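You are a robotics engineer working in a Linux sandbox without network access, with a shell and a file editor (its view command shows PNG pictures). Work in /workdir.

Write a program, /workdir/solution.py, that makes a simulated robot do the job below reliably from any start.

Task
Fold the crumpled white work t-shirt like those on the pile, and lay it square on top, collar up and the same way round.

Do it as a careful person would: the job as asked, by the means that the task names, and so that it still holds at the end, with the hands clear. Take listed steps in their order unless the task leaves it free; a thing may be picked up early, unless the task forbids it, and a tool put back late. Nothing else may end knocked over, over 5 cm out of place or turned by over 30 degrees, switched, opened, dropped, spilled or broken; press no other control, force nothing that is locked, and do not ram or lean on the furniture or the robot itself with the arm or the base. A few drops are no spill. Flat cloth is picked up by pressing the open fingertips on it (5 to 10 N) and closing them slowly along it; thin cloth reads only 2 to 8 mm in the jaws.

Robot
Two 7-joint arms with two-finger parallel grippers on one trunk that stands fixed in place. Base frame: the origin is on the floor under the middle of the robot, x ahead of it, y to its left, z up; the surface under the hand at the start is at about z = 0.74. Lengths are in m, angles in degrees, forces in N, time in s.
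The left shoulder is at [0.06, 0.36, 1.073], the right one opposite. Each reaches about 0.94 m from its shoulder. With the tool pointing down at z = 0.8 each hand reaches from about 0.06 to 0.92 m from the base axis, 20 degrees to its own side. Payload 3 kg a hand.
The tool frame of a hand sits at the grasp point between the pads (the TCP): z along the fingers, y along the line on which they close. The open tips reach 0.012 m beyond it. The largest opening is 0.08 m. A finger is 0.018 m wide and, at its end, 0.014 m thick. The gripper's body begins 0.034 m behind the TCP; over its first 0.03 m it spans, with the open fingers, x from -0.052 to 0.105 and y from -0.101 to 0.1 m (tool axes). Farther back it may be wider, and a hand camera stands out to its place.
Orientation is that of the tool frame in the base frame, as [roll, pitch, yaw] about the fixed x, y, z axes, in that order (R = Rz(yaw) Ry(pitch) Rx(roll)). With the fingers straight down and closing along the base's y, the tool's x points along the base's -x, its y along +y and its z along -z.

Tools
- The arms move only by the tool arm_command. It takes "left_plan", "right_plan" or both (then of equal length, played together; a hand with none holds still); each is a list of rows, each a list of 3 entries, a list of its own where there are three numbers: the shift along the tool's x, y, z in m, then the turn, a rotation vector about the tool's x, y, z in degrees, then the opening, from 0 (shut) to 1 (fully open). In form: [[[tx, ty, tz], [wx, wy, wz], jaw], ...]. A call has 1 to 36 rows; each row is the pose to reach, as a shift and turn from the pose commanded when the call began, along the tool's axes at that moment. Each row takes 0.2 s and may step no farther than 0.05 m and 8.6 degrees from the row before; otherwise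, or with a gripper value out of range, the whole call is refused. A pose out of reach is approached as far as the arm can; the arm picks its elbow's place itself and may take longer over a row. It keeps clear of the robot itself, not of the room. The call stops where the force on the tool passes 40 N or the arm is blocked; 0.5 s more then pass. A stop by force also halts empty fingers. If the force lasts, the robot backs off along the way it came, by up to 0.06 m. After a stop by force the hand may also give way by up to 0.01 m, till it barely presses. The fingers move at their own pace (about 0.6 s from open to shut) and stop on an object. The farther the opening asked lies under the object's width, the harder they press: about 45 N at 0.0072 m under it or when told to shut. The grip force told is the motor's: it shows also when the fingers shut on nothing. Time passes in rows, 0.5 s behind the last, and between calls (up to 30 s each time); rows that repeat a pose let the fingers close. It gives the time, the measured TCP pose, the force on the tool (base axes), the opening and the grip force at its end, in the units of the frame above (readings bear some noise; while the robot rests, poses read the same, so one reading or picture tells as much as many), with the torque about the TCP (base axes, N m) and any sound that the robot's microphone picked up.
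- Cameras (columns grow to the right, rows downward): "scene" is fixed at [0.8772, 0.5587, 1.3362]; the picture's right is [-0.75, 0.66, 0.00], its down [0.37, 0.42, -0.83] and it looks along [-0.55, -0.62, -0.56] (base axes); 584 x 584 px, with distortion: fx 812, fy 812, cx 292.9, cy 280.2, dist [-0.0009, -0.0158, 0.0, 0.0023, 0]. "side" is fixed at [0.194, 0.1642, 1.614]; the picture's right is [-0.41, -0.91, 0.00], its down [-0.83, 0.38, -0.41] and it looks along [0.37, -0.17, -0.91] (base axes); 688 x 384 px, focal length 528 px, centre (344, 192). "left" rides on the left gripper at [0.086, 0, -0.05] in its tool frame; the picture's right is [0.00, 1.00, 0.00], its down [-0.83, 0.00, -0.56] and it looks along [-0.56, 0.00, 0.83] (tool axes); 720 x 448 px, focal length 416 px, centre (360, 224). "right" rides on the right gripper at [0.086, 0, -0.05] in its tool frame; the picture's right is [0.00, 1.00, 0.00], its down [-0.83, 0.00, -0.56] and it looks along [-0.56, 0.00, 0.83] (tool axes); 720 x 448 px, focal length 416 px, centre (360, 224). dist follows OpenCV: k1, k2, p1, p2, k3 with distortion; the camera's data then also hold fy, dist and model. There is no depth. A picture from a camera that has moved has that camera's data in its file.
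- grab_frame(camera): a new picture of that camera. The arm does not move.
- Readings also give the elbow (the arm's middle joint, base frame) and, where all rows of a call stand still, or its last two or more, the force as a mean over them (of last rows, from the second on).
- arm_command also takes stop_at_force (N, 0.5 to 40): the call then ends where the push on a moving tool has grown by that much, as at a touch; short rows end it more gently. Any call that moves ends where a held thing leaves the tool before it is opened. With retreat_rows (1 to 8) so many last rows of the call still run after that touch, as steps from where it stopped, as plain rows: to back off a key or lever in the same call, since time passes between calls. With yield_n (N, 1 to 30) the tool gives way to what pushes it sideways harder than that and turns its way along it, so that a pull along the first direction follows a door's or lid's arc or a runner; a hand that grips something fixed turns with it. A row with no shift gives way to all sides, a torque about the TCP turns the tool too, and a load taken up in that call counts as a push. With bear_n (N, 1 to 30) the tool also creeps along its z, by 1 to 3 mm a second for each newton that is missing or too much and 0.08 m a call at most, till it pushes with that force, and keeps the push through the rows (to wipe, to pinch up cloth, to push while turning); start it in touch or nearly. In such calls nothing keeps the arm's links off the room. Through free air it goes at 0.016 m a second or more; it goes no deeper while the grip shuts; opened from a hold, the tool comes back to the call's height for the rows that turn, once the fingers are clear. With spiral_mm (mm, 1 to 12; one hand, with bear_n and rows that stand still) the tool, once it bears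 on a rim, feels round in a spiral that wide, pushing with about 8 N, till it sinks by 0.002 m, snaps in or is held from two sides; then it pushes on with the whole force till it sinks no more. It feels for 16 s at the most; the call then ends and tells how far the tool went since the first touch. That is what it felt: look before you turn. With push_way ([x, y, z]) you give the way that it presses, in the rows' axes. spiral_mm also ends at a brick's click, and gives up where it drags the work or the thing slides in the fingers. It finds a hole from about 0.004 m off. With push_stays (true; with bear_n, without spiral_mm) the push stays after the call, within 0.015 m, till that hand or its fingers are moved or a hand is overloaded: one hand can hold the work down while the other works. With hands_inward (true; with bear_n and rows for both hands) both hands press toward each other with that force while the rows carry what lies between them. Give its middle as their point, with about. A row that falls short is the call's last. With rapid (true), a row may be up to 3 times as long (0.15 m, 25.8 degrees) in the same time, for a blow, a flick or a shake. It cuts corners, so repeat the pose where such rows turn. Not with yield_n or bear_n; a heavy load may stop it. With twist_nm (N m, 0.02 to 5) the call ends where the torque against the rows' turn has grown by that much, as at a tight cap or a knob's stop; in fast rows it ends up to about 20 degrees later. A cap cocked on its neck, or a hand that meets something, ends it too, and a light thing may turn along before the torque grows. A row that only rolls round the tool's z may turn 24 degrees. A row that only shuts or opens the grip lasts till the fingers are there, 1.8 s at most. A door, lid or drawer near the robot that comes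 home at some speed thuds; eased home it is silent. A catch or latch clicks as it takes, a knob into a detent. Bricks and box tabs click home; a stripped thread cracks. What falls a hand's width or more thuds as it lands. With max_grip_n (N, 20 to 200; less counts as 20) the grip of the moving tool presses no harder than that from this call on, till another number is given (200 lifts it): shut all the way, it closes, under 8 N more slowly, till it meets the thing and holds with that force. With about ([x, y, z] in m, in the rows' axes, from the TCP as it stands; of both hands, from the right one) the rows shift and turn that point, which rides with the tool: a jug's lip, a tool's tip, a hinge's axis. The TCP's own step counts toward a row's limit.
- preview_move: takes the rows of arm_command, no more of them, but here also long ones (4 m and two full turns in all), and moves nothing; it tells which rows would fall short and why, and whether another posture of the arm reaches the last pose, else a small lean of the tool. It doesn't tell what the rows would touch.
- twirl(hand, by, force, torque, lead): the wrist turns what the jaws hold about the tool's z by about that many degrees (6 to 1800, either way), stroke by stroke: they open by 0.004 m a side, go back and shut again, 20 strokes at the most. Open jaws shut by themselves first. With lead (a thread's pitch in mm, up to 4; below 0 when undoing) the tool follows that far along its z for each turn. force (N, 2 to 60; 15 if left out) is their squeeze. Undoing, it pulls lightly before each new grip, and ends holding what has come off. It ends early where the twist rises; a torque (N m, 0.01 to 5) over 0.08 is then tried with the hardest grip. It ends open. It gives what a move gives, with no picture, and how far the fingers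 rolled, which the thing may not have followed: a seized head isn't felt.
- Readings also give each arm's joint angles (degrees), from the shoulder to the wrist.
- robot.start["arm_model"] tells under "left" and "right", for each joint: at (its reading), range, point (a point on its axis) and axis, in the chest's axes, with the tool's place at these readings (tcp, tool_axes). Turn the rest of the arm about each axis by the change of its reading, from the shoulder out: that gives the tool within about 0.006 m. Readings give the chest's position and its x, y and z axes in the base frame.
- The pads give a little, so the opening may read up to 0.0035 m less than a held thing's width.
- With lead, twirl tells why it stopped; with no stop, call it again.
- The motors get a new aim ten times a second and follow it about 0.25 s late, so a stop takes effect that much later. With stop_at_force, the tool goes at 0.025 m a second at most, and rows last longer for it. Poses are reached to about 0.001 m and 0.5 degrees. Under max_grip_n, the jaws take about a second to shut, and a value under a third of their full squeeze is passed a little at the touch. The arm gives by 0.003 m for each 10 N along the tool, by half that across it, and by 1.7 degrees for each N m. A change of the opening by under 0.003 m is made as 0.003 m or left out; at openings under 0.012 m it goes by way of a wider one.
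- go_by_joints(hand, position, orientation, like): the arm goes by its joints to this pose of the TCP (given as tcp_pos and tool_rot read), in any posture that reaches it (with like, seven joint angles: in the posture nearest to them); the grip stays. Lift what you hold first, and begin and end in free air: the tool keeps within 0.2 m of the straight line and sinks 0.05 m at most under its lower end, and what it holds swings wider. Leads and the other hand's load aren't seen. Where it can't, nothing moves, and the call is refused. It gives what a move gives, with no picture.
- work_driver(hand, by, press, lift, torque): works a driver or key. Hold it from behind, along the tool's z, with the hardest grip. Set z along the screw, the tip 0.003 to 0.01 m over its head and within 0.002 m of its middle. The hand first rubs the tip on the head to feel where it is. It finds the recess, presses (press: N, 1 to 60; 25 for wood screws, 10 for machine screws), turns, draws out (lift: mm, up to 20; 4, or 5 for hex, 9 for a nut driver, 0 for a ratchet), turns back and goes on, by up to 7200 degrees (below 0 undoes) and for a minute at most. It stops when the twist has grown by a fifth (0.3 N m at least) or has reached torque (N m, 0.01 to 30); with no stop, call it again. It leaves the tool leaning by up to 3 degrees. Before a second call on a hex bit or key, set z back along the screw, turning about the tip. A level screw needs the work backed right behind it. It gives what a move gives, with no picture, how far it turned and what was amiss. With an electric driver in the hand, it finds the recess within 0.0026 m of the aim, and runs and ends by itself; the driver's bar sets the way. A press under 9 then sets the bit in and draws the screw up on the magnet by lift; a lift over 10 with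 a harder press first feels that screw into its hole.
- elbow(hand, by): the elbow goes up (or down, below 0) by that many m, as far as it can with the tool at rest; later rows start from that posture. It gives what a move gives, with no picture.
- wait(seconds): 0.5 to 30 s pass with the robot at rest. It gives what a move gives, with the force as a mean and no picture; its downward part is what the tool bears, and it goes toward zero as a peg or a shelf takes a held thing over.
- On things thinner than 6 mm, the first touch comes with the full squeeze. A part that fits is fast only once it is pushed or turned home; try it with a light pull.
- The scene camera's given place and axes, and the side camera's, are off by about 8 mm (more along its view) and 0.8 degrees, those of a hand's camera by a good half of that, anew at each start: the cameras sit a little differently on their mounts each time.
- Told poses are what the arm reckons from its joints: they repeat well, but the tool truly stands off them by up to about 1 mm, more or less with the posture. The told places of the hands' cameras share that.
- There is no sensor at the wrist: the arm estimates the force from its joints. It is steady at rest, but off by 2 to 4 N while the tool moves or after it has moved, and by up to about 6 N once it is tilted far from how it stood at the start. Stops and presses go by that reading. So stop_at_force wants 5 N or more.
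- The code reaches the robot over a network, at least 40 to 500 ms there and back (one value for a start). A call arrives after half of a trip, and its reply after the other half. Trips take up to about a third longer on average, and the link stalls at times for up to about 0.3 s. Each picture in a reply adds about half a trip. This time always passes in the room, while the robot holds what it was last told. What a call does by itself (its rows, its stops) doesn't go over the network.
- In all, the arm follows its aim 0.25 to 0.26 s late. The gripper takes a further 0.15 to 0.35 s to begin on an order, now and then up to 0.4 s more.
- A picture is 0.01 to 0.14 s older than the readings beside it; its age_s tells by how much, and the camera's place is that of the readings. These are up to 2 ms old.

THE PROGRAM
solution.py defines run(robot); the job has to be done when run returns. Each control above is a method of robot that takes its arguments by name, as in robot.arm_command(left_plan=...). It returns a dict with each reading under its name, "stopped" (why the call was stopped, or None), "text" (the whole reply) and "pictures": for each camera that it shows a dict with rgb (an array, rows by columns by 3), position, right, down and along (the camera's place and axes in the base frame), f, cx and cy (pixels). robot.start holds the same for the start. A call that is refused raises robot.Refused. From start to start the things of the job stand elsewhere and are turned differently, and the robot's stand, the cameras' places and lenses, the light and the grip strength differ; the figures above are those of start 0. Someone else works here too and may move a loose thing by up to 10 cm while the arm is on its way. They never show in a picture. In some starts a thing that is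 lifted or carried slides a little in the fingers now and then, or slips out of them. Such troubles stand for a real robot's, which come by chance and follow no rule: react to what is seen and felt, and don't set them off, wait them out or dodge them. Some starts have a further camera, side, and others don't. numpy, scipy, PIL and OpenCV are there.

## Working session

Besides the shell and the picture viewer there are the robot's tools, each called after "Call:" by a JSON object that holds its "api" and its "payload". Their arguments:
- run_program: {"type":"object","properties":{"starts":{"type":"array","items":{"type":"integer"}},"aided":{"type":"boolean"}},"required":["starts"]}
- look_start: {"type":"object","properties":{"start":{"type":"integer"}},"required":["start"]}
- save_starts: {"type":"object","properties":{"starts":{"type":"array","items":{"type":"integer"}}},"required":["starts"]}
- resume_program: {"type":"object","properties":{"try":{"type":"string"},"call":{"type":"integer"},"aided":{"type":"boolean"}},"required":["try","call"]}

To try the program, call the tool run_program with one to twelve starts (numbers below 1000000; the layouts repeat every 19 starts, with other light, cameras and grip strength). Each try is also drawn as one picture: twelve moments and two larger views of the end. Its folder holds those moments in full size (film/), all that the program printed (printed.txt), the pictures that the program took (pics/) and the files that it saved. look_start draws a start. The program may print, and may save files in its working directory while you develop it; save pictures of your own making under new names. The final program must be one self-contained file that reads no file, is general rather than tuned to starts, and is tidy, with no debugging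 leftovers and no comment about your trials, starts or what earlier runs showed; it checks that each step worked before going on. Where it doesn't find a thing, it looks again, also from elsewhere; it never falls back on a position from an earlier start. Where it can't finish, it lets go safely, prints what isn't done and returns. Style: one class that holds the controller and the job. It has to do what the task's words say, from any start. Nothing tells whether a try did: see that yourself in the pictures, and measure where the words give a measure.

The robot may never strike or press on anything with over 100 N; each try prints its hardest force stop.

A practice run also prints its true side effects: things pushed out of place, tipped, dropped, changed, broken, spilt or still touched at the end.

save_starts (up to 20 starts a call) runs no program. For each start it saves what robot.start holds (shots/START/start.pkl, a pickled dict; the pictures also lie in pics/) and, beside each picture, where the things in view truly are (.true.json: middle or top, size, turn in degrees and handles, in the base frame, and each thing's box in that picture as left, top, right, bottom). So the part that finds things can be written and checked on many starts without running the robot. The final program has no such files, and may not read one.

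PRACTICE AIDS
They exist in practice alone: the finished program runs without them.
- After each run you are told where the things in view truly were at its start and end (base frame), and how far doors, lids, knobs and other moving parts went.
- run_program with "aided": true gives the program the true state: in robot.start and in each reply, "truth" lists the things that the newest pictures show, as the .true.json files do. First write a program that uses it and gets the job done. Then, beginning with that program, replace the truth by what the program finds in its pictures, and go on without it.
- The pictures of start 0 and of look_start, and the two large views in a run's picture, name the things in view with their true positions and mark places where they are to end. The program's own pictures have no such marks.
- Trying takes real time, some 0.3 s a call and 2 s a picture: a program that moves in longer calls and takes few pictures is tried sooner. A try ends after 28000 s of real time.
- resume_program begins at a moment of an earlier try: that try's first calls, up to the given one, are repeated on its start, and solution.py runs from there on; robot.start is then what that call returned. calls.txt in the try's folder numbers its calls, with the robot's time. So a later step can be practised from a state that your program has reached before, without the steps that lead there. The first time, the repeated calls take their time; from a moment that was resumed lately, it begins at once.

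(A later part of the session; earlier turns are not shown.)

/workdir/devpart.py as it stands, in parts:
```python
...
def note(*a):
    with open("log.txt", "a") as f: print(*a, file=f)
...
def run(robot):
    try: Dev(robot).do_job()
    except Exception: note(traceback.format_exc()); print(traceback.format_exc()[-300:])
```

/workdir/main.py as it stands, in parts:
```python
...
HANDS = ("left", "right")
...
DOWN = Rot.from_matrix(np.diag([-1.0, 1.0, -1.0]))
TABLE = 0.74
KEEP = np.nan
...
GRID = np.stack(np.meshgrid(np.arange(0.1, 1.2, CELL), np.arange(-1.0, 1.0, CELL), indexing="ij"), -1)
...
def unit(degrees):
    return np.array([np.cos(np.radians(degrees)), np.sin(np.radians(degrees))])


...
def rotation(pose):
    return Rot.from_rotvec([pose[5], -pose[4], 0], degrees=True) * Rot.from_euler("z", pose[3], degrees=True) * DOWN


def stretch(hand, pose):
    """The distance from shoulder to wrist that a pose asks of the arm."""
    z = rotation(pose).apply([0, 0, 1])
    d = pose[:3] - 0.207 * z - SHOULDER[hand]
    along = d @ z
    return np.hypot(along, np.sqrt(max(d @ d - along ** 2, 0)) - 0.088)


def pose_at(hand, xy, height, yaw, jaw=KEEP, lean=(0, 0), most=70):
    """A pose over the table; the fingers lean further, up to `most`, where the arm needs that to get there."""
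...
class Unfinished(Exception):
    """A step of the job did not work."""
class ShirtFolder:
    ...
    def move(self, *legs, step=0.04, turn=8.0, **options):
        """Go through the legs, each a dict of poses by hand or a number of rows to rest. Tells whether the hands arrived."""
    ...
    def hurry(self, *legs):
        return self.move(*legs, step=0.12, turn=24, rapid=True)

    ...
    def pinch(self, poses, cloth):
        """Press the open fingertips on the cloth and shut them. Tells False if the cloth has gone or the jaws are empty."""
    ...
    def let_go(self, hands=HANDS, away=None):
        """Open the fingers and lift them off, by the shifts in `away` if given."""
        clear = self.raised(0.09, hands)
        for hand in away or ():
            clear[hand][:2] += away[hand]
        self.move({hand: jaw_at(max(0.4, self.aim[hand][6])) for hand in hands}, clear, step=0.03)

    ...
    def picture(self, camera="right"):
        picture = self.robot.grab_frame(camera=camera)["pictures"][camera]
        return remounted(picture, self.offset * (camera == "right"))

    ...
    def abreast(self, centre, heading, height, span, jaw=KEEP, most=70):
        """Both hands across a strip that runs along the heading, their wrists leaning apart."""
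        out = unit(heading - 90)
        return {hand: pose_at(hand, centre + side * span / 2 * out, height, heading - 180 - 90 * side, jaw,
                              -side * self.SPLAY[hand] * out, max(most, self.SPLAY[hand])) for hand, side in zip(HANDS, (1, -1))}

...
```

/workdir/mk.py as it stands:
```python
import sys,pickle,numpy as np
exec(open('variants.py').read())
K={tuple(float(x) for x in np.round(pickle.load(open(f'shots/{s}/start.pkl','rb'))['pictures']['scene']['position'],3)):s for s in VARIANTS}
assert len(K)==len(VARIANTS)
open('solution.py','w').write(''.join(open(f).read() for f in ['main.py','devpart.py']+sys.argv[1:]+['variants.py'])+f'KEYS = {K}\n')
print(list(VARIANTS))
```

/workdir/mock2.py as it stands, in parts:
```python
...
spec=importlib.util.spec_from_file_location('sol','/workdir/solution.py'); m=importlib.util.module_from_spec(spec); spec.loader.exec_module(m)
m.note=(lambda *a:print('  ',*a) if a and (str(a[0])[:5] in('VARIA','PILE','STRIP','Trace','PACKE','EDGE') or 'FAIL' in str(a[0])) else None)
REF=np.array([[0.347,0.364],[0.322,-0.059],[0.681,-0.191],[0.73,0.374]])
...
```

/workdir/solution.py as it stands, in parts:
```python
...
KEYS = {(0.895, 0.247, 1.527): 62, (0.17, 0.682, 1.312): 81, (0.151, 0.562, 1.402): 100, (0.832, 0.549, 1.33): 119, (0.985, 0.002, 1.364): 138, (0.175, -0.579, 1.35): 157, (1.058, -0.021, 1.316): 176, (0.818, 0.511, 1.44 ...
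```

```bash
cd /workdir; cat > exp017.py <<'EOF'

def pose_of(position, turn, yaw):
    z = turn.apply([0, 0, 1])
    pose = np.array([*position, yaw, *(z[:2] / max(np.hypot(*z[:2]), 1e-9) * np.degrees(np.arccos(np.clip(-z[2], -1, 1)))), KEEP])
    pose[3] -= (rotation(pose).inv() * turn).as_rotvec(degrees=True)[2]
    return pose

class Exp(Dev):
    SPAN = 0.13; RL = 0; RR = 0; P0 = 0; PMAX = 70; ROLL = 1.0; TW = 0.0; GAIN = 1.0; OFF = 0.0; SIDE = 0.0; STROKES = 1
    SPLAY = {"left": 24, "right": 24}
    def has_moved(self, mask, cameras): return False
    def survey(self):
        shirt = ShirtFolder.survey(self)
        key = tuple(np.round(self.robot.start["pictures"]["scene"]["position"], 3))
        V = VARIANTS[KEYS[key]]; self.__dict__.update(V)
        note("VARIANT", KEYS[key], V); note("OFFSET", self.offset.round(5).tolist()); note("PILE", self.pile); note("SHIRT", GRID[shirt.mask].mean(0).round(3), shirt.heading)
        return shirt

    def grip_across(self, strip):
        if not self.pinch(self.abreast(strip.centre, strip.heading, 0.024, self.SPAN, 1.0, 25), strip.mask): raise Unfinished("no grip")
        return strip, self.SPAN

    def over_pile(self, span, hanging, log=False):
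        pile = self.pile
        frame = Rot.from_euler("z", pile.heading, degrees=True)
        free = min(hanging, self.LEAF + 0.005)
        low = np.clip(1 - hanging / 0.2, 0, 1)
        foot = np.array([self.OVERHANG - pile.length / 2 + free * 1.02 - min(0.03, 0.6 * hanging), self.SIDE * free / self.LEAF,
                         0.06 + 0.012 * max(0, 1 - hanging / 0.03) + hanging])
        most = np.interp(hanging, (0, 0.04, 0.12), (28, 35, self.PMAX))
        for k in range(int(self.P0 * (1 - low)), 200):
            pitch = min(k, most); extra = (k - pitch) / 2
            roll = min(extra, 35) * self.ROLL * (1 - low); twist = min(extra, 35) * (self.TW * (1 - low) + low)
            shift = free * np.sin(np.radians(self.GAIN * (roll + 0.5 * twist * (1 - low)))) + 0.004 * max(0, extra - 35)
            poses = {}
            for hand, side in zip(HANDS, (1, -1)):
                splay = self.SPLAY[hand] + (self.RL if side > 0 else self.RR) * (1 - low) + side * twist * (1 if side > 0 else 1 - low)
                for p in np.arange(pitch, -40, -2.0):
                    turn = frame * Rot.from_euler("zxyx", [-90 * side, -side * splay, -p, -roll], degrees=True) * DOWN
                    ridge = side * span / 2 * np.r_[0, unit(-roll)]
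                    place = np.r_[pile.centre, TABLE] + frame.apply(foot + [0, shift, -free * (1 - np.cos(np.radians(roll)))] + ridge
                                                                    - 0.015 * (1 - low) * np.array([np.sin(np.radians(pitch)), 0, 1 - np.cos(np.radians(pitch))]))
                    poses[hand] = pose_of(place, turn, pile.heading - 90 * side)
                    if side > 0 or (stretch(hand, poses[hand]) > 0.27 and place[0] - 0.207 * turn.apply([0, 0, 1])[0] > 0.3): break
            if stretch("left", poses["left"]) < 0.708: break
        if log: note("HANGING %.2f pitch %d/%d roll %d twist %d shift %.3f" % (hanging, pitch, p, roll, twist, shift))
        return poses

    def lay_on_pile(self, strip, span):
        top, span = 0.45, span + self.TAUT
        self.move(*[self.abreast(strip.centre, strip.heading, height, span) for height in (0.08, top)], step=0.035)
        turning = [self.abreast(strip.centre + (np.array([0.6, -0.1]) - strip.centre) * part, strip.heading + (self.pile.heading + 180 - strip.heading) * part, top, span) for part in (0.25, 0.5, 0.75, 1)]
        self.move(*turning, self.over_pile(span, self.LEAF + 0.025, 1), 4, step=0.035)
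        self.picture("scene")
        self.move(*[self.over_pile(span, hanging, 1) for hanging in np.linspace(0.35, 0, 8)], step=0.03)
        self.let_go(away={"left": (0.02, 0.04), "right": (0.02, 0)})
        self.hurry({"left": pose_at("left", (0.45, -0.05), 0.3, -90), "right": pose_at("right", (0.45, self.pile.centre[1] - 0.05), 0.3, 60)})
Dev = Exp
EOF
cat > variants.py <<'EOF'
VARIANTS = {6: dict(SPAN=.15), 0: dict(), 11: dict(RL=-8, RR=-8), 16: dict(SPAN=.11, RL=-5, RR=-5), 18: dict(P0=70),
            5: dict(), 15: dict(SPAN=.15), 10: dict(RR=-12), 1: dict(), 3: dict(ROLL=1, TW=.5), 4: dict(ROLL=0, TW=1), 14: dict(SPAN=.15, ROLL=.5, TW=1)}
EOF
python mk.py exp017.py; sed -i "s/'PACKE','EDGE')/'PACKE','EDGE','HANGI')/" mock2.py; python mock2.py 6 5 1 > /tmp/a.txt 2>&1 & python mock2.py 3 4 18 > /tmp/b.txt 2>&1; wait; cat /tmp/a.txt /tmp/b.txt | grep -v -E "VARIANT|PILE|STRIP" | cut -c1-150
```

```text
[6, 0, 11, 16, 18, 5, 15, 10, 1, 3, 4, 14]
START 6
   Traceback (most recent call last):
  File "/workdir/solution.py", line 610, in run
    try: Dev(robot).do_job()
         ~~~~~~~~~~~~~~~~~^^
  File "/workdir/solution.py", line 606, in do_job
    super().do_job()
    ~~~~~~~~~~~~~~^^
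  File "/workdir/solution.py", line 564, in do_job
    self.lay_on_pile(*self.grip_across(strip))
    ~~~~~~~~~~~~~~~~^^^^^^^^^^^^^^^^^^^^^^^^^^
  File "/workdir/solution.py", line 664, in lay_on_pile
    self.move(*turning, self.over_pile(span, self.LEAF + 0.025, 1), 4, step=0.035)
                        ~~~~~~~~~~~~~~^^^^^^^^^^^^^^^^^^^^^^^^^^^^
  File "/workdir/solution.py", line 650, in over_pile
    turn = frame * Rot.from_euler("zxyx", [-90 * side, -side * splay, -p, -roll], degrees=True) * DOWN
                   ~~~~~~~~~~~~~~^^^^^^^^^^^^^^^^^^^^^^^^^^^^^^^^^^^^^^^^^^^^^^^^^^^^^^^^^^^^^^
  File "scipy/spatial/transform/_rotation.pyx", line 1413, in scipy.spatial.transform._rotation.Rotation.from_euler
ValueError: Expected axis specification to be a non-empty string of upto 3 characters, got zxyx

           ~~~~~~~~~~~~~~^^^^^^^^^^^^^^^^^^^^^^^^^^^^^^^^^^^^^^^^^^^^^^^^^^^^^^^^^^^^^^
  File "scipy/spatial/transform/_rotation.pyx", line 1413, in scipy.spatial.transform._rotation.Rotation.from_euler
ValueError: Expected axis specification to be a non-empty string of upto 3 characters, got zxyx

   time 39 pics 4 gap 0.487
START 5
   Traceback (most recent call last):
  File "/workdir/solution.py", line 610, in run
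    try: Dev(robot).do_job()
         ~~~~~~~~~~~~~~~~~^^
  File "/workdir/solution.py", line 606, in do_job
    super().do_job()
    ~~~~~~~~~~~~~~^^
  File "/workdir/solution.py", line 564, in do_job
    self.lay_on_pile(*self.grip_across(strip))
    ~~~~~~~~~~~~~~~~^^^^^^^^^^^^^^^^^^^^^^^^^^
  File "/workdir/solution.py", line 664, in lay_on_pile
    self.move(*turning, self.over_pile(span, self.LEAF + 0.025, 1), 4, step=0.035)
                        ~~~~~~~~~~~~~~^^^^^^^^^^^^^^^^^^^^^^^^^^^^
  File "/workdir/solution.py", line 650, in over_pile
    turn = frame * Rot.from_euler("zxyx", [-90 * side, -side * splay, -p, -roll], degrees=True) * DOWN
                   ~~~~~~~~~~~~~~^^^^^^^^^^^^^^^^^^^^^^^^^^^^^^^^^^^^^^^^^^^^^^^^^^^^^^^^^^^^^^
  File "scipy/spatial/transform/_rotation.pyx", line 1413, in scipy.spatial.transform._rotation.Rotation.from_euler
ValueError: Expected axis specification to be a non-empty string of upto 3 characters, got zxyx

           ~~~~~~~~~~~~~~^^^^^^^^^^^^^^^^^^^^^^^^^^^^^^^^^^^^^^^^^^^^^^^^^^^^^^^^^^^^^^
  File "scipy/spatial/transform/_rotation.pyx", line 1413, in scipy.spatial.transform._rotation.Rotation.from_euler
ValueError: Expected axis specification to be a non-empty string of upto 3 characters, got zxyx

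   time 39 pics 4 gap 0.392
START 1
   Traceback (most recent call last):
  File "/workdir/solution.py", line 610, in run
    try: Dev(robot).do_job()
         ~~~~~~~~~~~~~~~~~^^
  File "/workdir/solution.py", line 606, in do_job
    super().do_job()
    ~~~~~~~~~~~~~~^^
  File "/workdir/solution.py", line 564, in do_job
    self.lay_on_pile(*self.grip_across(strip))
    ~~~~~~~~~~~~~~~~^^^^^^^^^^^^^^^^^^^^^^^^^^
  File "/workdir/solution.py", line 664, in lay_on_pile
    self.move(*turning, self.over_pile(span, self.LEAF + 0.025, 1), 4, step=0.035)
                        ~~~~~~~~~~~~~~^^^^^^^^^^^^^^^^^^^^^^^^^^^^
  File "/workdir/solution.py", line 650, in over_pile
    turn = frame * Rot.from_euler("zxyx", [-90 * side, -side * splay, -p, -roll], degrees=True) * DOWN
                   ~~~~~~~~~~~~~~^^^^^^^^^^^^^^^^^^^^^^^^^^^^^^^^^^^^^^^^^^^^^^^^^^^^^^^^^^^^^^
  File "scipy/spatial/transform/_rotation.pyx", line 1413, in scipy.spatial.transform._rotation.Rotation.from_euler
ValueError: Expected axis specification to be a non-empty string of upto 3 characters, got zxyx

           ~~~~~~~~~~~~~~^^^^^^^^^^^^^^^^^^^^^^^^^^^^^^^^^^^^^^^^^^^^^^^^^^^^^^^^^^^^^^
  File "scipy/spatial/transform/_rotation.pyx", line 1413, in scipy.spatial.transform._rotation.Rotation.from_euler
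ValueError: Expected axis specification to be a non-empty string of upto 3 characters, got zxyx

   time 43 pics 5 gap 0.388
START 3
   Traceback (most recent call last):
  File "/workdir/solution.py", line 610, in run
    try: Dev(robot).do_job()
         ~~~~~~~~~~~~~~~~~^^
  File "/workdir/solution.py", line 606, in do_job
    super().do_job()
    ~~~~~~~~~~~~~~^^
  File "/workdir/solution.py", line 564, in do_job
    self.lay_on_pile(*self.grip_across(strip))
    ~~~~~~~~~~~~~~~~^^^^^^^^^^^^^^^^^^^^^^^^^^
  File "/workdir/solution.py", line 664, in lay_on_pile
    self.move(*turning, self.over_pile(span, self.LEAF + 0.025, 1), 4, step=0.035)
                        ~~~~~~~~~~~~~~^^^^^^^^^^^^^^^^^^^^^^^^^^^^
  File "/workdir/solution.py", line 650, in over_pile
    turn = frame * Rot.from_euler("zxyx", [-90 * side, -side * splay, -p, -roll], degrees=True) * DOWN
                   ~~~~~~~~~~~~~~^^^^^^^^^^^^^^^^^^^^^^^^^^^^^^^^^^^^^^^^^^^^^^^^^^^^^^^^^^^^^^
  File "scipy/spatial/transform/_rotation.pyx", line 1413, in scipy.spatial.transform._rotation.Rotation.from_euler
ValueError: Expected axis specification to be a non-empty string of upto 3 characters, got zxyx

           ~~~~~~~~~~~~~~^^^^^^^^^^^^^^^^^^^^^^^^^^^^^^^^^^^^^^^^^^^^^^^^^^^^^^^^^^^^^^
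  File "scipy/spatial/transform/_rotation.pyx", line 1413, in scipy.spatial.transform._rotation.Rotation.from_euler
ValueError: Expected axis specification to be a non-empty string of upto 3 characters, got zxyx

   time 40 pics 4 gap 0.343
START 4
   Traceback (most recent call last):
  File "/workdir/solution.py", line 610, in run
    try: Dev(robot).do_job()
         ~~~~~~~~~~~~~~~~~^^
  File "/workdir/solution.py", line 606, in do_job
    super().do_job()
    ~~~~~~~~~~~~~~^^
  File "/workdir/solution.py", line 564, in do_job
    self.lay_on_pile(*self.grip_across(strip))
    ~~~~~~~~~~~~~~~~^^^^^^^^^^^^^^^^^^^^^^^^^^
  File "/workdir/solution.py", line 664, in lay_on_pile
    self.move(*turning, self.over_pile(span, self.LEAF + 0.025, 1), 4, step=0.035)
                        ~~~~~~~~~~~~~~^^^^^^^^^^^^^^^^^^^^^^^^^^^^
  File "/workdir/solution.py", line 650, in over_pile
    turn = frame * Rot.from_euler("zxyx", [-90 * side, -side * splay, -p, -roll], degrees=True) * DOWN
                   ~~~~~~~~~~~~~~^^^^^^^^^^^^^^^^^^^^^^^^^^^^^^^^^^^^^^^^^^^^^^^^^^^^^^^^^^^^^^
  File "scipy/spatial/transform/_rotation.pyx", line 1413, in scipy.spatial.transform._rotation.Rotation.from_euler
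ValueError: Expected axis specification to be a non-empty string of upto 3 characters, got zxyx

           ~~~~~~~~~~~~~~^^^^^^^^^^^^^^^^^^^^^^^^^^^^^^^^^^^^^^^^^^^^^^^^^^^^^^^^^^^^^^
  File "scipy/spatial/transform/_rotation.pyx", line 1413, in scipy.spatial.transform._rotation.Rotation.from_euler
ValueError: Expected axis specification to be a non-empty string of upto 3 characters, got zxyx

   time 40 pics 4 gap 0.349
START 18
   Traceback (most recent call last):
  File "/workdir/solution.py", line 610, in run
    try: Dev(robot).do_job()
         ~~~~~~~~~~~~~~~~~^^
  File "/workdir/solution.py", line 606, in do_job
    super().do_job()
    ~~~~~~~~~~~~~~^^
  File "/workdir/solution.py", line 564, in do_job
    self.lay_on_pile(*self.grip_across(strip))
    ~~~~~~~~~~~~~~~~^^^^^^^^^^^^^^^^^^^^^^^^^^
  File "/workdir/solution.py", line 664, in lay_on_pile
    self.move(*turning, self.over_pile(span, self.LEAF + 0.025, 1), 4, step=0.035)
                        ~~~~~~~~~~~~~~^^^^^^^^^^^^^^^^^^^^^^^^^^^^
  File "/workdir/solution.py", line 650, in over_pile
    turn = frame * Rot.from_euler("zxyx", [-90 * side, -side * splay, -p, -roll], degrees=True) * DOWN
                   ~~~~~~~~~~~~~~^^^^^^^^^^^^^^^^^^^^^^^^^^^^^^^^^^^^^^^^^^^^^^^^^^^^^^^^^^^^^^
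  File "scipy/spatial/transform/_rotation.pyx", line 1413, in scipy.spatial.transform._rotation.Rotation.from_euler
ValueError: Expected axis specification to be a non-empty string of upto 3 characters, got zxyx

           ~~~~~~~~~~~~~~^^^^^^^^^^^^^^^^^^^^^^^^^^^^^^^^^^^^^^^^^^^^^^^^^^^^^^^^^^^^^^
  File "scipy/spatial/transform/_rotation.pyx", line 1413, in scipy.spatial.transform._rotation.Rotation.from_euler
ValueError: Expected axis specification to be a non-empty string of upto 3 characters, got zxyx

   time 39 pics 4 gap 0.415
```

```bash
cd /workdir; python - <<'EOF'
s=open('exp017.py').read()
s=s.replace('''Rot.from_euler("zxyx", [-90 * side, -side * splay, -p, -roll], degrees=True) * DOWN''','''Rot.from_euler("x", -roll, degrees=True) * Rot.from_euler("zxy", [-90 * side, -side * splay, -p], degrees=True) * DOWN''')
open('exp017.py','w').write(s)
s=open('devpart.py').read().replace('note(traceback.format_exc()); print(traceback.format_exc()[-300:])','note(traceback.format_exc()[-400:]); print(traceback.format_exc()[-120:])')
open('devpart.py','w').write(s)
EOF
python mk.py exp017.py; python mock2.py 6 5 1 > /tmp/a.txt 2>&1 & python mock2.py 3 4 18 > /tmp/b.txt 2>&1; wait; cat /tmp/a.txt /tmp/b.txt | grep -v -E "VARIANT|PILE|STRIP|ING 0.(35|25|15|05)" | cut -c1-150 | head -70
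```

```text
[6, 0, 11, 16, 18, 5, 15, 10, 1, 3, 4, 14]
START 6
   HANGING 0.39 pitch 34/34 roll 0 twist 0 shift 0.000
   HANGING 0.30 pitch 1/1 roll 0 twist 0 shift 0.000
   HANGING 0.20 pitch 0/0 roll 0 twist 0 shift 0.000
   HANGING 0.10 pitch 0/-4 roll 0 twist 0 shift 0.000
   HANGING 0.00 pitch 0/-22 roll 0 twist 0 shift 0.000
   release {'left': [0.27, -0.322], 'right': [0.272, -0.476]}
   time 56 pics 7 gap 0.271
START 5
   HANGING 0.39 pitch 70/70 roll 5 twist 0 shift 0.032
   HANGING 0.30 pitch 43/43 roll 0 twist 0 shift 0.000
   HANGING 0.20 pitch 0/0 roll 0 twist 0 shift 0.000
   HANGING 0.10 pitch 0/0 roll 0 twist 0 shift 0.000
   HANGING 0.00 pitch 0/0 roll 0 twist 0 shift 0.000
   release {'left': [0.319, -0.38], 'right': [0.321, -0.513]}
   time 57 pics 7 gap 0.296
START 1
   HANGING 0.39 pitch 70/70 roll 27 twist 0 shift 0.171
   HANGING 0.30 pitch 70/70 roll 18 twist 0 shift 0.093
   HANGING 0.20 pitch 70/70 roll 5 twist 0 shift 0.021
   HANGING 0.10 pitch 31/31 roll 0 twist 0 shift 0.000
   HANGING 0.00 pitch 8/8 roll 0 twist 0 shift 0.000
   release {'left': [0.418, -0.429], 'right': [0.419, -0.561]}
   time 61 pics 8 gap 0.052
START 3
   HANGING 0.39 pitch 70/70 roll 22 twist 11 shift 0.171
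   HANGING 0.30 pitch 70/70 roll 17 twist 8 shift 0.112
   HANGING 0.20 pitch 70/64 roll 13 twist 7 shift 0.060
   HANGING 0.10 pitch 61/23 roll 14 twist 22 shift 0.035
   HANGING 0.00 pitch 28/6 roll 0 twist 35 shift 0.036
   !! short left 4 [ 0.339 -0.448  0.902] 0.005 [ 74.  87. -64.  14. -90. -27. 119.]
   release {'left': [0.319, -0.488], 'right': [0.321, -0.621]}
   !! short left 3 [ 0.45 -0.05  1.04] 0.141 [  65.   17.  -25.  109. -163.  -33.  119.]
   !! short left 3 [0.483 0.397 1.14 ] 0.169 [ -46.  -11.   35.  131. -164.  -33.   88.]
   !! short left 5 [0.5  0.62 1.19] 0.203 [-101.   -7.   64.  118. -164.  -33.   74.]
   time 58 pics 7 gap 0.279
START 4
   HANGING 0.39 pitch 70/70 roll 0 twist 35 shift 0.121
   HANGING 0.30 pitch 70/70 roll 0 twist 24 shift 0.062
   HANGING 0.20 pitch 70/66 roll 0 twist 6 shift 0.011
   HANGING 0.10 pitch 45/27 roll 0 twist 0 shift 0.000
   HANGING 0.00 pitch 27/5 roll 0 twist 0 shift 0.000
   release {'left': [0.319, -0.475], 'right': [0.322, -0.609]}
   time 58 pics 7 gap 0.185
START 18
   HANGING 0.39 pitch 70/70 roll 0 twist 0 shift 0.000
   HANGING 0.30 pitch 70/70 roll 0 twist 0 shift 0.000
   HANGING 0.20 pitch 69/35 roll 0 twist 0 shift 0.000
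   HANGING 0.10 pitch 35/5 roll 0 twist 0 shift 0.000
   HANGING 0.00 pitch 0/-14 roll 0 twist 0 shift 0.000
   release {'left': [0.27, -0.38], 'right': [0.272, -0.513]}
   time 57 pics 7 gap 0.225
```

```bash
cd /workdir; sed -i 's/free = min(hanging, self.LEAF + 0.005)/free = min(hanging, 0.34)/; s/self.SIDE \* free \/ self.LEAF/self.SIDE * free \/ 0.34/' exp017.py; python mk.py exp017.py; python mock2.py 5 1 14 > /tmp/a.txt 2>&1 & python mock2.py 3 4 10 > /tmp/b.txt 2>&1; wait; cat /tmp/a.txt /tmp/b.txt | grep -v -E "VARIANT|PILE|STRIP|ING 0.(35|25|15|05|10)" | cut -c1-150 | head -70
```

```text
[6, 0, 11, 16, 18, 5, 15, 10, 1, 3, 4, 14]
START 5
   HANGING 0.39 pitch 70/70 roll 2 twist 0 shift 0.012
   HANGING 0.30 pitch 43/43 roll 0 twist 0 shift 0.000
   HANGING 0.20 pitch 0/0 roll 0 twist 0 shift 0.000
   HANGING 0.00 pitch 0/0 roll 0 twist 0 shift 0.000
   release {'left': [0.319, -0.38], 'right': [0.321, -0.513]}
   time 57 pics 7 gap 0.296
START 1
   HANGING 0.39 pitch 70/70 roll 23 twist 0 shift 0.136
   HANGING 0.30 pitch 70/70 roll 18 twist 0 shift 0.093
   HANGING 0.20 pitch 70/70 roll 5 twist 0 shift 0.021
   HANGING 0.00 pitch 8/8 roll 0 twist 0 shift 0.000
   release {'left': [0.418, -0.429], 'right': [0.419, -0.561]}
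   time 61 pics 8 gap 0.058
START 14
   HANGING 0.39 pitch 70/70 roll 6 twist 13 shift 0.079
   HANGING 0.30 pitch 70/70 roll 3 twist 7 shift 0.039
   HANGING 0.20 pitch 41/41 roll 0 twist 0 shift 0.000
   HANGING 0.00 pitch 0/0 roll 0 twist 0 shift 0.000
   release {'left': [0.368, -0.418], 'right': [0.369, -0.571]}
   time 58 pics 7 gap 0.130
START 3
   HANGING 0.39 pitch 70/70 roll 20 twist 10 shift 0.144
   HANGING 0.30 pitch 70/70 roll 17 twist 8 shift 0.112
   HANGING 0.20 pitch 70/64 roll 13 twist 7 shift 0.060
   HANGING 0.00 pitch 28/6 roll 0 twist 35 shift 0.036
   !! short left 4 [ 0.339 -0.448  0.902] 0.005 [ 74.  87. -64.  14. -90. -27. 119.]
   release {'left': [0.319, -0.488], 'right': [0.321, -0.621]}
   !! short left 3 [ 0.45 -0.05  1.04] 0.141 [  65.   17.  -25.  109. -163.  -33.  119.]
   !! short left 3 [0.483 0.397 1.14 ] 0.169 [ -46.  -11.   35.  131. -164.  -33.   88.]
   !! short left 5 [0.5  0.62 1.19] 0.203 [-101.   -7.   64.  118. -164.  -33.   74.]
   time 58 pics 7 gap 0.279
START 4
   HANGING 0.39 pitch 70/70 roll 0 twist 33 shift 0.097
   HANGING 0.30 pitch 70/70 roll 0 twist 24 shift 0.062
   HANGING 0.20 pitch 70/66 roll 0 twist 6 shift 0.011
   HANGING 0.00 pitch 27/5 roll 0 twist 0 shift 0.000
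   release {'left': [0.32, -0.475], 'right': [0.322, -0.609]}
   time 58 pics 7 gap 0.188
START 10
   HANGING 0.39 pitch 70/70 roll 4 twist 0 shift 0.024
   HANGING 0.30 pitch 61/61 roll 0 twist 0 shift 0.000
   HANGING 0.20 pitch 11/11 roll 0 twist 0 shift 0.000
   HANGING 0.00 pitch 0/-10 roll 0 twist 0 shift 0.000
   release {'left': [0.27, -0.427], 'right': [0.272, -0.561]}
   time 58 pics 7 gap 0.242
```

Call:
{"api": "run_program", "payload": {"starts": [6,0,11,16,18,5,15,10,1,3,4,14]}}

```text
start 6: the program ran to its end; ended at 74 s after 30 calls; force stops 0; side effects: none; picture: runs/017_start6/film.png
truly, at the start (base frame, m): white work t-shirt middle [0.545, 0.146, 0.752], its own corners (two of the hem, then the upper outer ends) [[0.339, 0.406, 0.742], [0.271, -0.013, 0.742], [0.615, -0.18, 0.757], [0.721, 0.377, 0.741]], the middle of its top edge [0.694, 0.109, 0.745], 55% lying open; folded white t-shirt middle [0.419, -0.394, 0.769], turned -89.0 degrees; folded white t-shirt middle [0.436, -0.389, 0.749], turned -91.0 degrees
truly, at the end (base frame, m): white work t-shirt middle [0.398, -0.406, 0.796], its own corners (two of the hem, then the upper outer ends) [[0.515, -0.295, 0.79], [0.501, -0.449, 0.793], [0.513, -0.391, 0.789], [0.458, -0.382, 0.793]], the middle of its top edge [0.561, -0.375, 0.781], 29% lying open

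start 0: the program ran to its end; ended at 93 s after 30 calls; force stops 0; side effects: none; picture: runs/017_start0/film.png
truly, at the start (base frame, m): white work t-shirt middle [0.578, 0.126, 0.752], its own corners (two of the hem, then the upper outer ends) [[0.347, 0.364, 0.742], [0.322, -0.059, 0.742], [0.681, -0.191, 0.757], [0.73, 0.374, 0.741]], the middle of its top edge [0.73, 0.104, 0.745], 55% lying open; folded white t-shirt middle [0.469, -0.394, 0.769], turned -89.0 degrees; folded white t-shirt middle [0.486, -0.389, 0.749], turned -91.0 degrees
truly, at the end (base frame, m): white work t-shirt middle [0.452, -0.398, 0.793], its own corners (two of the hem, then the upper outer ends) [[0.556, -0.301, 0.789], [0.54, -0.429, 0.787], [0.565, -0.406, 0.78], [0.528, -0.284, 0.781]], the middle of its top edge [0.648, -0.411, 0.781], 32% lying open

start 11: the program ran to its end; ended at 87 s after 30 calls; force stops 0; side effects: none; picture: runs/017_start11/film.png
truly, at the start (base frame, m): white work t-shirt middle [0.535, 0.09, 0.752], its own corners (two of the hem, then the upper outer ends) [[0.256, 0.272, 0.742], [0.325, -0.147, 0.742], [0.704, -0.197, 0.757], [0.628, 0.365, 0.741]], the middle of its top edge [0.688, 0.103, 0.746], 55% lying open; folded white t-shirt middle [0.419, -0.444, 0.769], turned -89.0 degrees; folded white t-shirt middle [0.436, -0.439, 0.749], turned -91.0 degrees
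truly, at the end (base frame, m): white work t-shirt middle [0.401, -0.448, 0.794], its own corners (two of the hem, then the upper outer ends) [[0.51, -0.384, 0.788], [0.485, -0.452, 0.788], [0.51, -0.487, 0.78], [0.493, -0.4, 0.793]], the middle of its top edge [0.598, -0.433, 0.781], 30% lying open

start 16: the program ran to its end; ended at 85 s after 30 calls; force stops 0; side effects: none; picture: runs/017_start16/film.png
truly, at the start (base frame, m): white work t-shirt middle [0.532, 0.087, 0.752], its own corners (two of the hem, then the upper outer ends) [[0.263, 0.282, 0.742], [0.311, -0.14, 0.742], [0.687, -0.207, 0.757], [0.638, 0.357, 0.741]], the middle of its top edge [0.685, 0.092, 0.745], 55% lying open; folded white t-shirt middle [0.419, -0.444, 0.769], turned -89.0 degrees
truly, at the end (base frame, m): white work t-shirt middle [0.404, -0.449, 0.794], its own corners (two of the hem, then the upper outer ends) [[0.518, -0.351, 0.784], [0.501, -0.475, 0.797], [0.526, -0.446, 0.78], [0.475, -0.41, 0.788]], the middle of its top edge [0.598, -0.462, 0.781], 29% lying open

start 18: the program ran to its end; ended at 83 s after 30 calls; force stops 0; side effects: none; picture: runs/017_start18/film.png
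truly, at the start (base frame, m): white work t-shirt middle [0.508, 0.079, 0.752], its own corners (two of the hem, then the upper outer ends) [[0.273, 0.315, 0.742], [0.252, -0.109, 0.742], [0.612, -0.238, 0.757], [0.657, 0.327, 0.741]], the middle of its top edge [0.66, 0.058, 0.746], 55% lying open; folded white t-shirt middle [0.419, -0.444, 0.769], turned -89.0 degrees; folded white t-shirt middle [0.436, -0.439, 0.749], turned -91.0 degrees
truly, at the end (base frame, m): white work t-shirt middle [0.396, -0.457, 0.794], its own corners (two of the hem, then the upper outer ends) [[0.537, -0.396, 0.783], [0.473, -0.477, 0.796], [0.495, -0.459, 0.789], [0.473, -0.351, 0.78]], the middle of its top edge [0.583, -0.474, 0.781], 31% lying open

start 5: the program ran to its end; ended at 83 s after 30 calls; force stops 0; side effects: none; picture: runs/017_start5/film.png
truly, at the start (base frame, m): white work t-shirt middle [0.554, 0.088, 0.752], its own corners (two of the hem, then the upper outer ends) [[0.28, 0.275, 0.742], [0.34, -0.145, 0.742], [0.718, -0.202, 0.757], [0.653, 0.361, 0.741]], the middle of its top edge [0.707, 0.097, 0.745], 55% lying open; folded white t-shirt middle [0.469, -0.444, 0.769], turned -89.0 degrees; folded white t-shirt middle [0.486, -0.439, 0.749], turned -91.0 degrees
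truly, at the end (base frame, m): white work t-shirt middle [0.456, -0.453, 0.796], its own corners (two of the hem, then the upper outer ends) [[0.529, -0.389, 0.781], [0.518, -0.471, 0.791], [0.589, -0.446, 0.787], [0.528, -0.431, 0.78]], the middle of its top edge [0.66, -0.444, 0.787], 30% lying open

start 15: the program ran to its end; ended at 93 s after 30 calls; force stops 0; side effects: none; picture: runs/017_start15/film.png
truly, at the start (base frame, m): white work t-shirt middle [0.571, 0.104, 0.752], its own corners (two of the hem, then the upper outer ends) [[0.292, 0.285, 0.742], [0.361, -0.133, 0.742], [0.741, -0.182, 0.757], [0.663, 0.379, 0.741]], the middle of its top edge [0.724, 0.116, 0.746], 55% lying open; folded white t-shirt middle [0.469, -0.444, 0.769], turned -89.0 degrees; folded white t-shirt middle [0.486, -0.439, 0.749], turned -91.0 degrees
truly, at the end (base frame, m): white work t-shirt middle [0.456, -0.449, 0.792], its own corners (two of the hem, then the upper outer ends) [[0.575, -0.374, 0.781], [0.561, -0.49, 0.788], [0.567, -0.445, 0.78], [0.538, -0.396, 0.792]], the middle of its top edge [0.645, -0.425, 0.781], 31% lying open

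start 10: the program ran to its end; ended at 81 s after 30 calls; force stops 0; side effects: none; picture: runs/017_start10/film.png
truly, at the start (base frame, m): white work t-shirt middle [0.537, 0.046, 0.752], its own corners (two of the hem, then the upper outer ends) [[0.305, 0.285, 0.742], [0.28, -0.139, 0.742], [0.639, -0.27, 0.757], [0.688, 0.294, 0.741]], the middle of its top edge [0.689, 0.025, 0.745], 55% lying open; folded white t-shirt middle [0.419, -0.494, 0.769], turned -89.0 degrees; folded white t-shirt middle [0.436, -0.489, 0.749], turned -91.0 degrees
truly, at the end (base frame, m): white work t-shirt middle [0.398, -0.501, 0.792], its own corners (two of the hem, then the upper outer ends) [[0.529, -0.441, 0.784], [0.499, -0.534, 0.787], [0.504, -0.531, 0.78], [0.485, -0.451, 0.805]], the middle of its top edge [0.585, -0.495, 0.781], 32% lying open

start 1: the program ran to its end; ended at 86 s after 32 calls; force stops 0; side effects: none; picture: runs/017_start1/film.png
truly, at the start (base frame, m): white work t-shirt middle [0.666, 0.024, 0.752], its own corners (two of the hem, then the upper outer ends) [[0.43, 0.258, 0.742], [0.412, -0.166, 0.742], [0.774, -0.291, 0.757], [0.813, 0.274, 0.741]], the middle of its top edge [0.819, 0.005, 0.745], 55% lying open; folded white t-shirt middle [0.569, -0.494, 0.769], turned -89.0 degrees; folded white t-shirt middle [0.586, -0.489, 0.749], turned -91.0 degrees
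truly, at the end (base frame, m): white work t-shirt middle [0.556, -0.479, 0.793], its own corners (two of the hem, then the upper outer ends) [[0.694, -0.387, 0.788], [0.66, -0.465, 0.788], [0.654, -0.436, 0.793], [0.633, -0.35, 0.783]], the middle of its top edge [0.742, -0.486, 0.796], 29% lying open

start 3: the program ran to its end; ended at 84 s after 30 calls; force stops 0; side effects: none; picture: runs/017_start3/film.png
truly, at the start (base frame, m): white work t-shirt middle [0.567, -0.074, 0.752], its own corners (two of the hem, then the upper outer ends) [[0.334, 0.163, 0.742], [0.31, -0.261, 0.742], [0.669, -0.391, 0.757], [0.717, 0.173, 0.741]], the middle of its top edge [0.719, -0.096, 0.745], 55% lying open; folded white t-shirt middle [0.469, -0.594, 0.769], turned -89.0 degrees; folded white t-shirt middle [0.486, -0.589, 0.749], turned -91.0 degrees
truly, at the end (base frame, m): white work t-shirt middle [0.456, -0.55, 0.794], its own corners (two of the hem, then the upper outer ends) [[0.588, -0.464, 0.783], [0.552, -0.561, 0.795], [0.565, -0.506, 0.791], [0.545, -0.487, 0.788]], the middle of its top edge [0.649, -0.545, 0.78], 28% lying open

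start 4: the program ran to its end; ended at 80 s after 30 calls; force stops 0; side effects: none; picture: runs/017_start4/film.png
truly, at the start (base frame, m): white work t-shirt middle [0.546, -0.019, 0.752], its own corners (two of the hem, then the upper outer ends) [[0.286, 0.188, 0.742], [0.315, -0.236, 0.742], [0.687, -0.32, 0.757], [0.664, 0.246, 0.741]], the middle of its top edge [0.699, -0.022, 0.745], 55% lying open; folded white t-shirt middle [0.469, -0.544, 0.769], turned -89.0 degrees; folded white t-shirt middle [0.486, -0.539, 0.749], turned -91.0 degrees
truly, at the end (base frame, m): white work t-shirt middle [0.679, -0.468, 0.786], its own corners (two of the hem, then the upper outer ends) [[0.631, -0.468, 0.781], [0.626, -0.507, 0.792], [0.645, -0.506, 0.78], [0.635, -0.415, 0.741]], the middle of its top edge [0.684, -0.516, 0.741], 15% lying open

start 14: the program ran to its end; ended at 84 s after 30 calls; force stops 0; side effects: none; picture: runs/017_start14/film.png
truly, at the start (base frame, m): white work t-shirt middle [0.606, 0.049, 0.752], its own corners (two of the hem, then the upper outer ends) [[0.354, 0.265, 0.742], [0.367, -0.159, 0.742], [0.736, -0.258, 0.757], [0.735, 0.309, 0.741]], the middle of its top edge [0.76, 0.041, 0.746], 54% lying open; folded white t-shirt middle [0.519, -0.494, 0.769], turned -89.0 degrees; folded white t-shirt middle [0.536, -0.489, 0.749], turned -91.0 degrees
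truly, at the end (base frame, m): white work t-shirt middle [0.504, -0.493, 0.795], its own corners (two of the hem, then the upper outer ends) [[0.628, -0.414, 0.782], [0.588, -0.506, 0.785], [0.605, -0.476, 0.78], [0.575, -0.393, 0.798]], the middle of its top edge [0.684, -0.477, 0.781], 31% lying open
```

```bash
cd /workdir; python fin.py f 017; grep -H -E "STRIP|FAIL" runs/017_*/log.txt | grep -v "as much as was asked" | cut -c1-200
```

```text
runs/017_start0/log.txt:STRIP [0.608, 0.206] 100.5 0.293 0.693
runs/017_start1/log.txt:STRIP [0.594, 0.1911] 101.3 0.278 0.691
runs/017_start10/log.txt:STRIP [0.6004, 0.1822] 101.1 0.286 0.702
runs/017_start11/log.txt:STRIP [0.5939, 0.1752] 103.3 0.275 0.694
runs/017_start14/log.txt:STRIP [0.61, 0.172] 100.9 0.286 0.697
runs/017_start14/log.txt:[79.7] lay_on_pile<do_job FAIL  | l [0.4032, -0.3069, 0.9324] F=[2.1, 0.7, -0.1] w=0.0316 g=0.0 q=[8, 88, 92, 86, -90, 73, 6] | r [0.405, -0.564, 0.9371] F=[-1.3, -0.5, -0.9] 
runs/017_start15/log.txt:STRIP [0.5866, 0.1849] 100.7 0.267 0.684
runs/017_start16/log.txt:STRIP [0.6074, 0.1751] 100.7 0.275 0.687
runs/017_start18/log.txt:STRIP [0.6052, 0.1639] 102.1 0.293 0.702
runs/017_start3/log.txt:STRIP [0.5983, 0.1805] 102.0 0.275 0.689
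runs/017_start4/log.txt:STRIP [0.6084, 0.1682] 101.6 0.302 0.692
runs/017_start4/log.txt:[71.7] lay_on_pile<do_job FAIL  | l [0.6065, -0.3904, 1.1235] F=[1.4, 0.0, -0.3] w=0.0064 g=10.9 q=[43, 69, 18, 38, -52, -4, -39] | r [0.6188, -0.5146, 1.1393] F=[-0.8, 3.7, 2.
runs/017_start5/log.txt:[21.1] pinch<grip_side FAIL stopped in row 8 (right hand): the held thing left the tool; the commanded pose is now the measured one | l [0.3281, -0.0174, 0.7566] F=[0.0, -0.4, 
runs/017_start5/log.txt:STRIP [0.5957, 0.1474] 104.3 0.262 0.665
runs/017_start6/log.txt:STRIP [0.6016, 0.1931] 99.1 0.276 0.709
runs/017_start6/log.txt:[50.9] pinch<grip_across FAIL stopped in row 8 (left hand): the held thing left the tool; the commanded pose is now the measured one | l [0.6731, 0.2032, 0.7594] F=[1.2, -1.0, 
```

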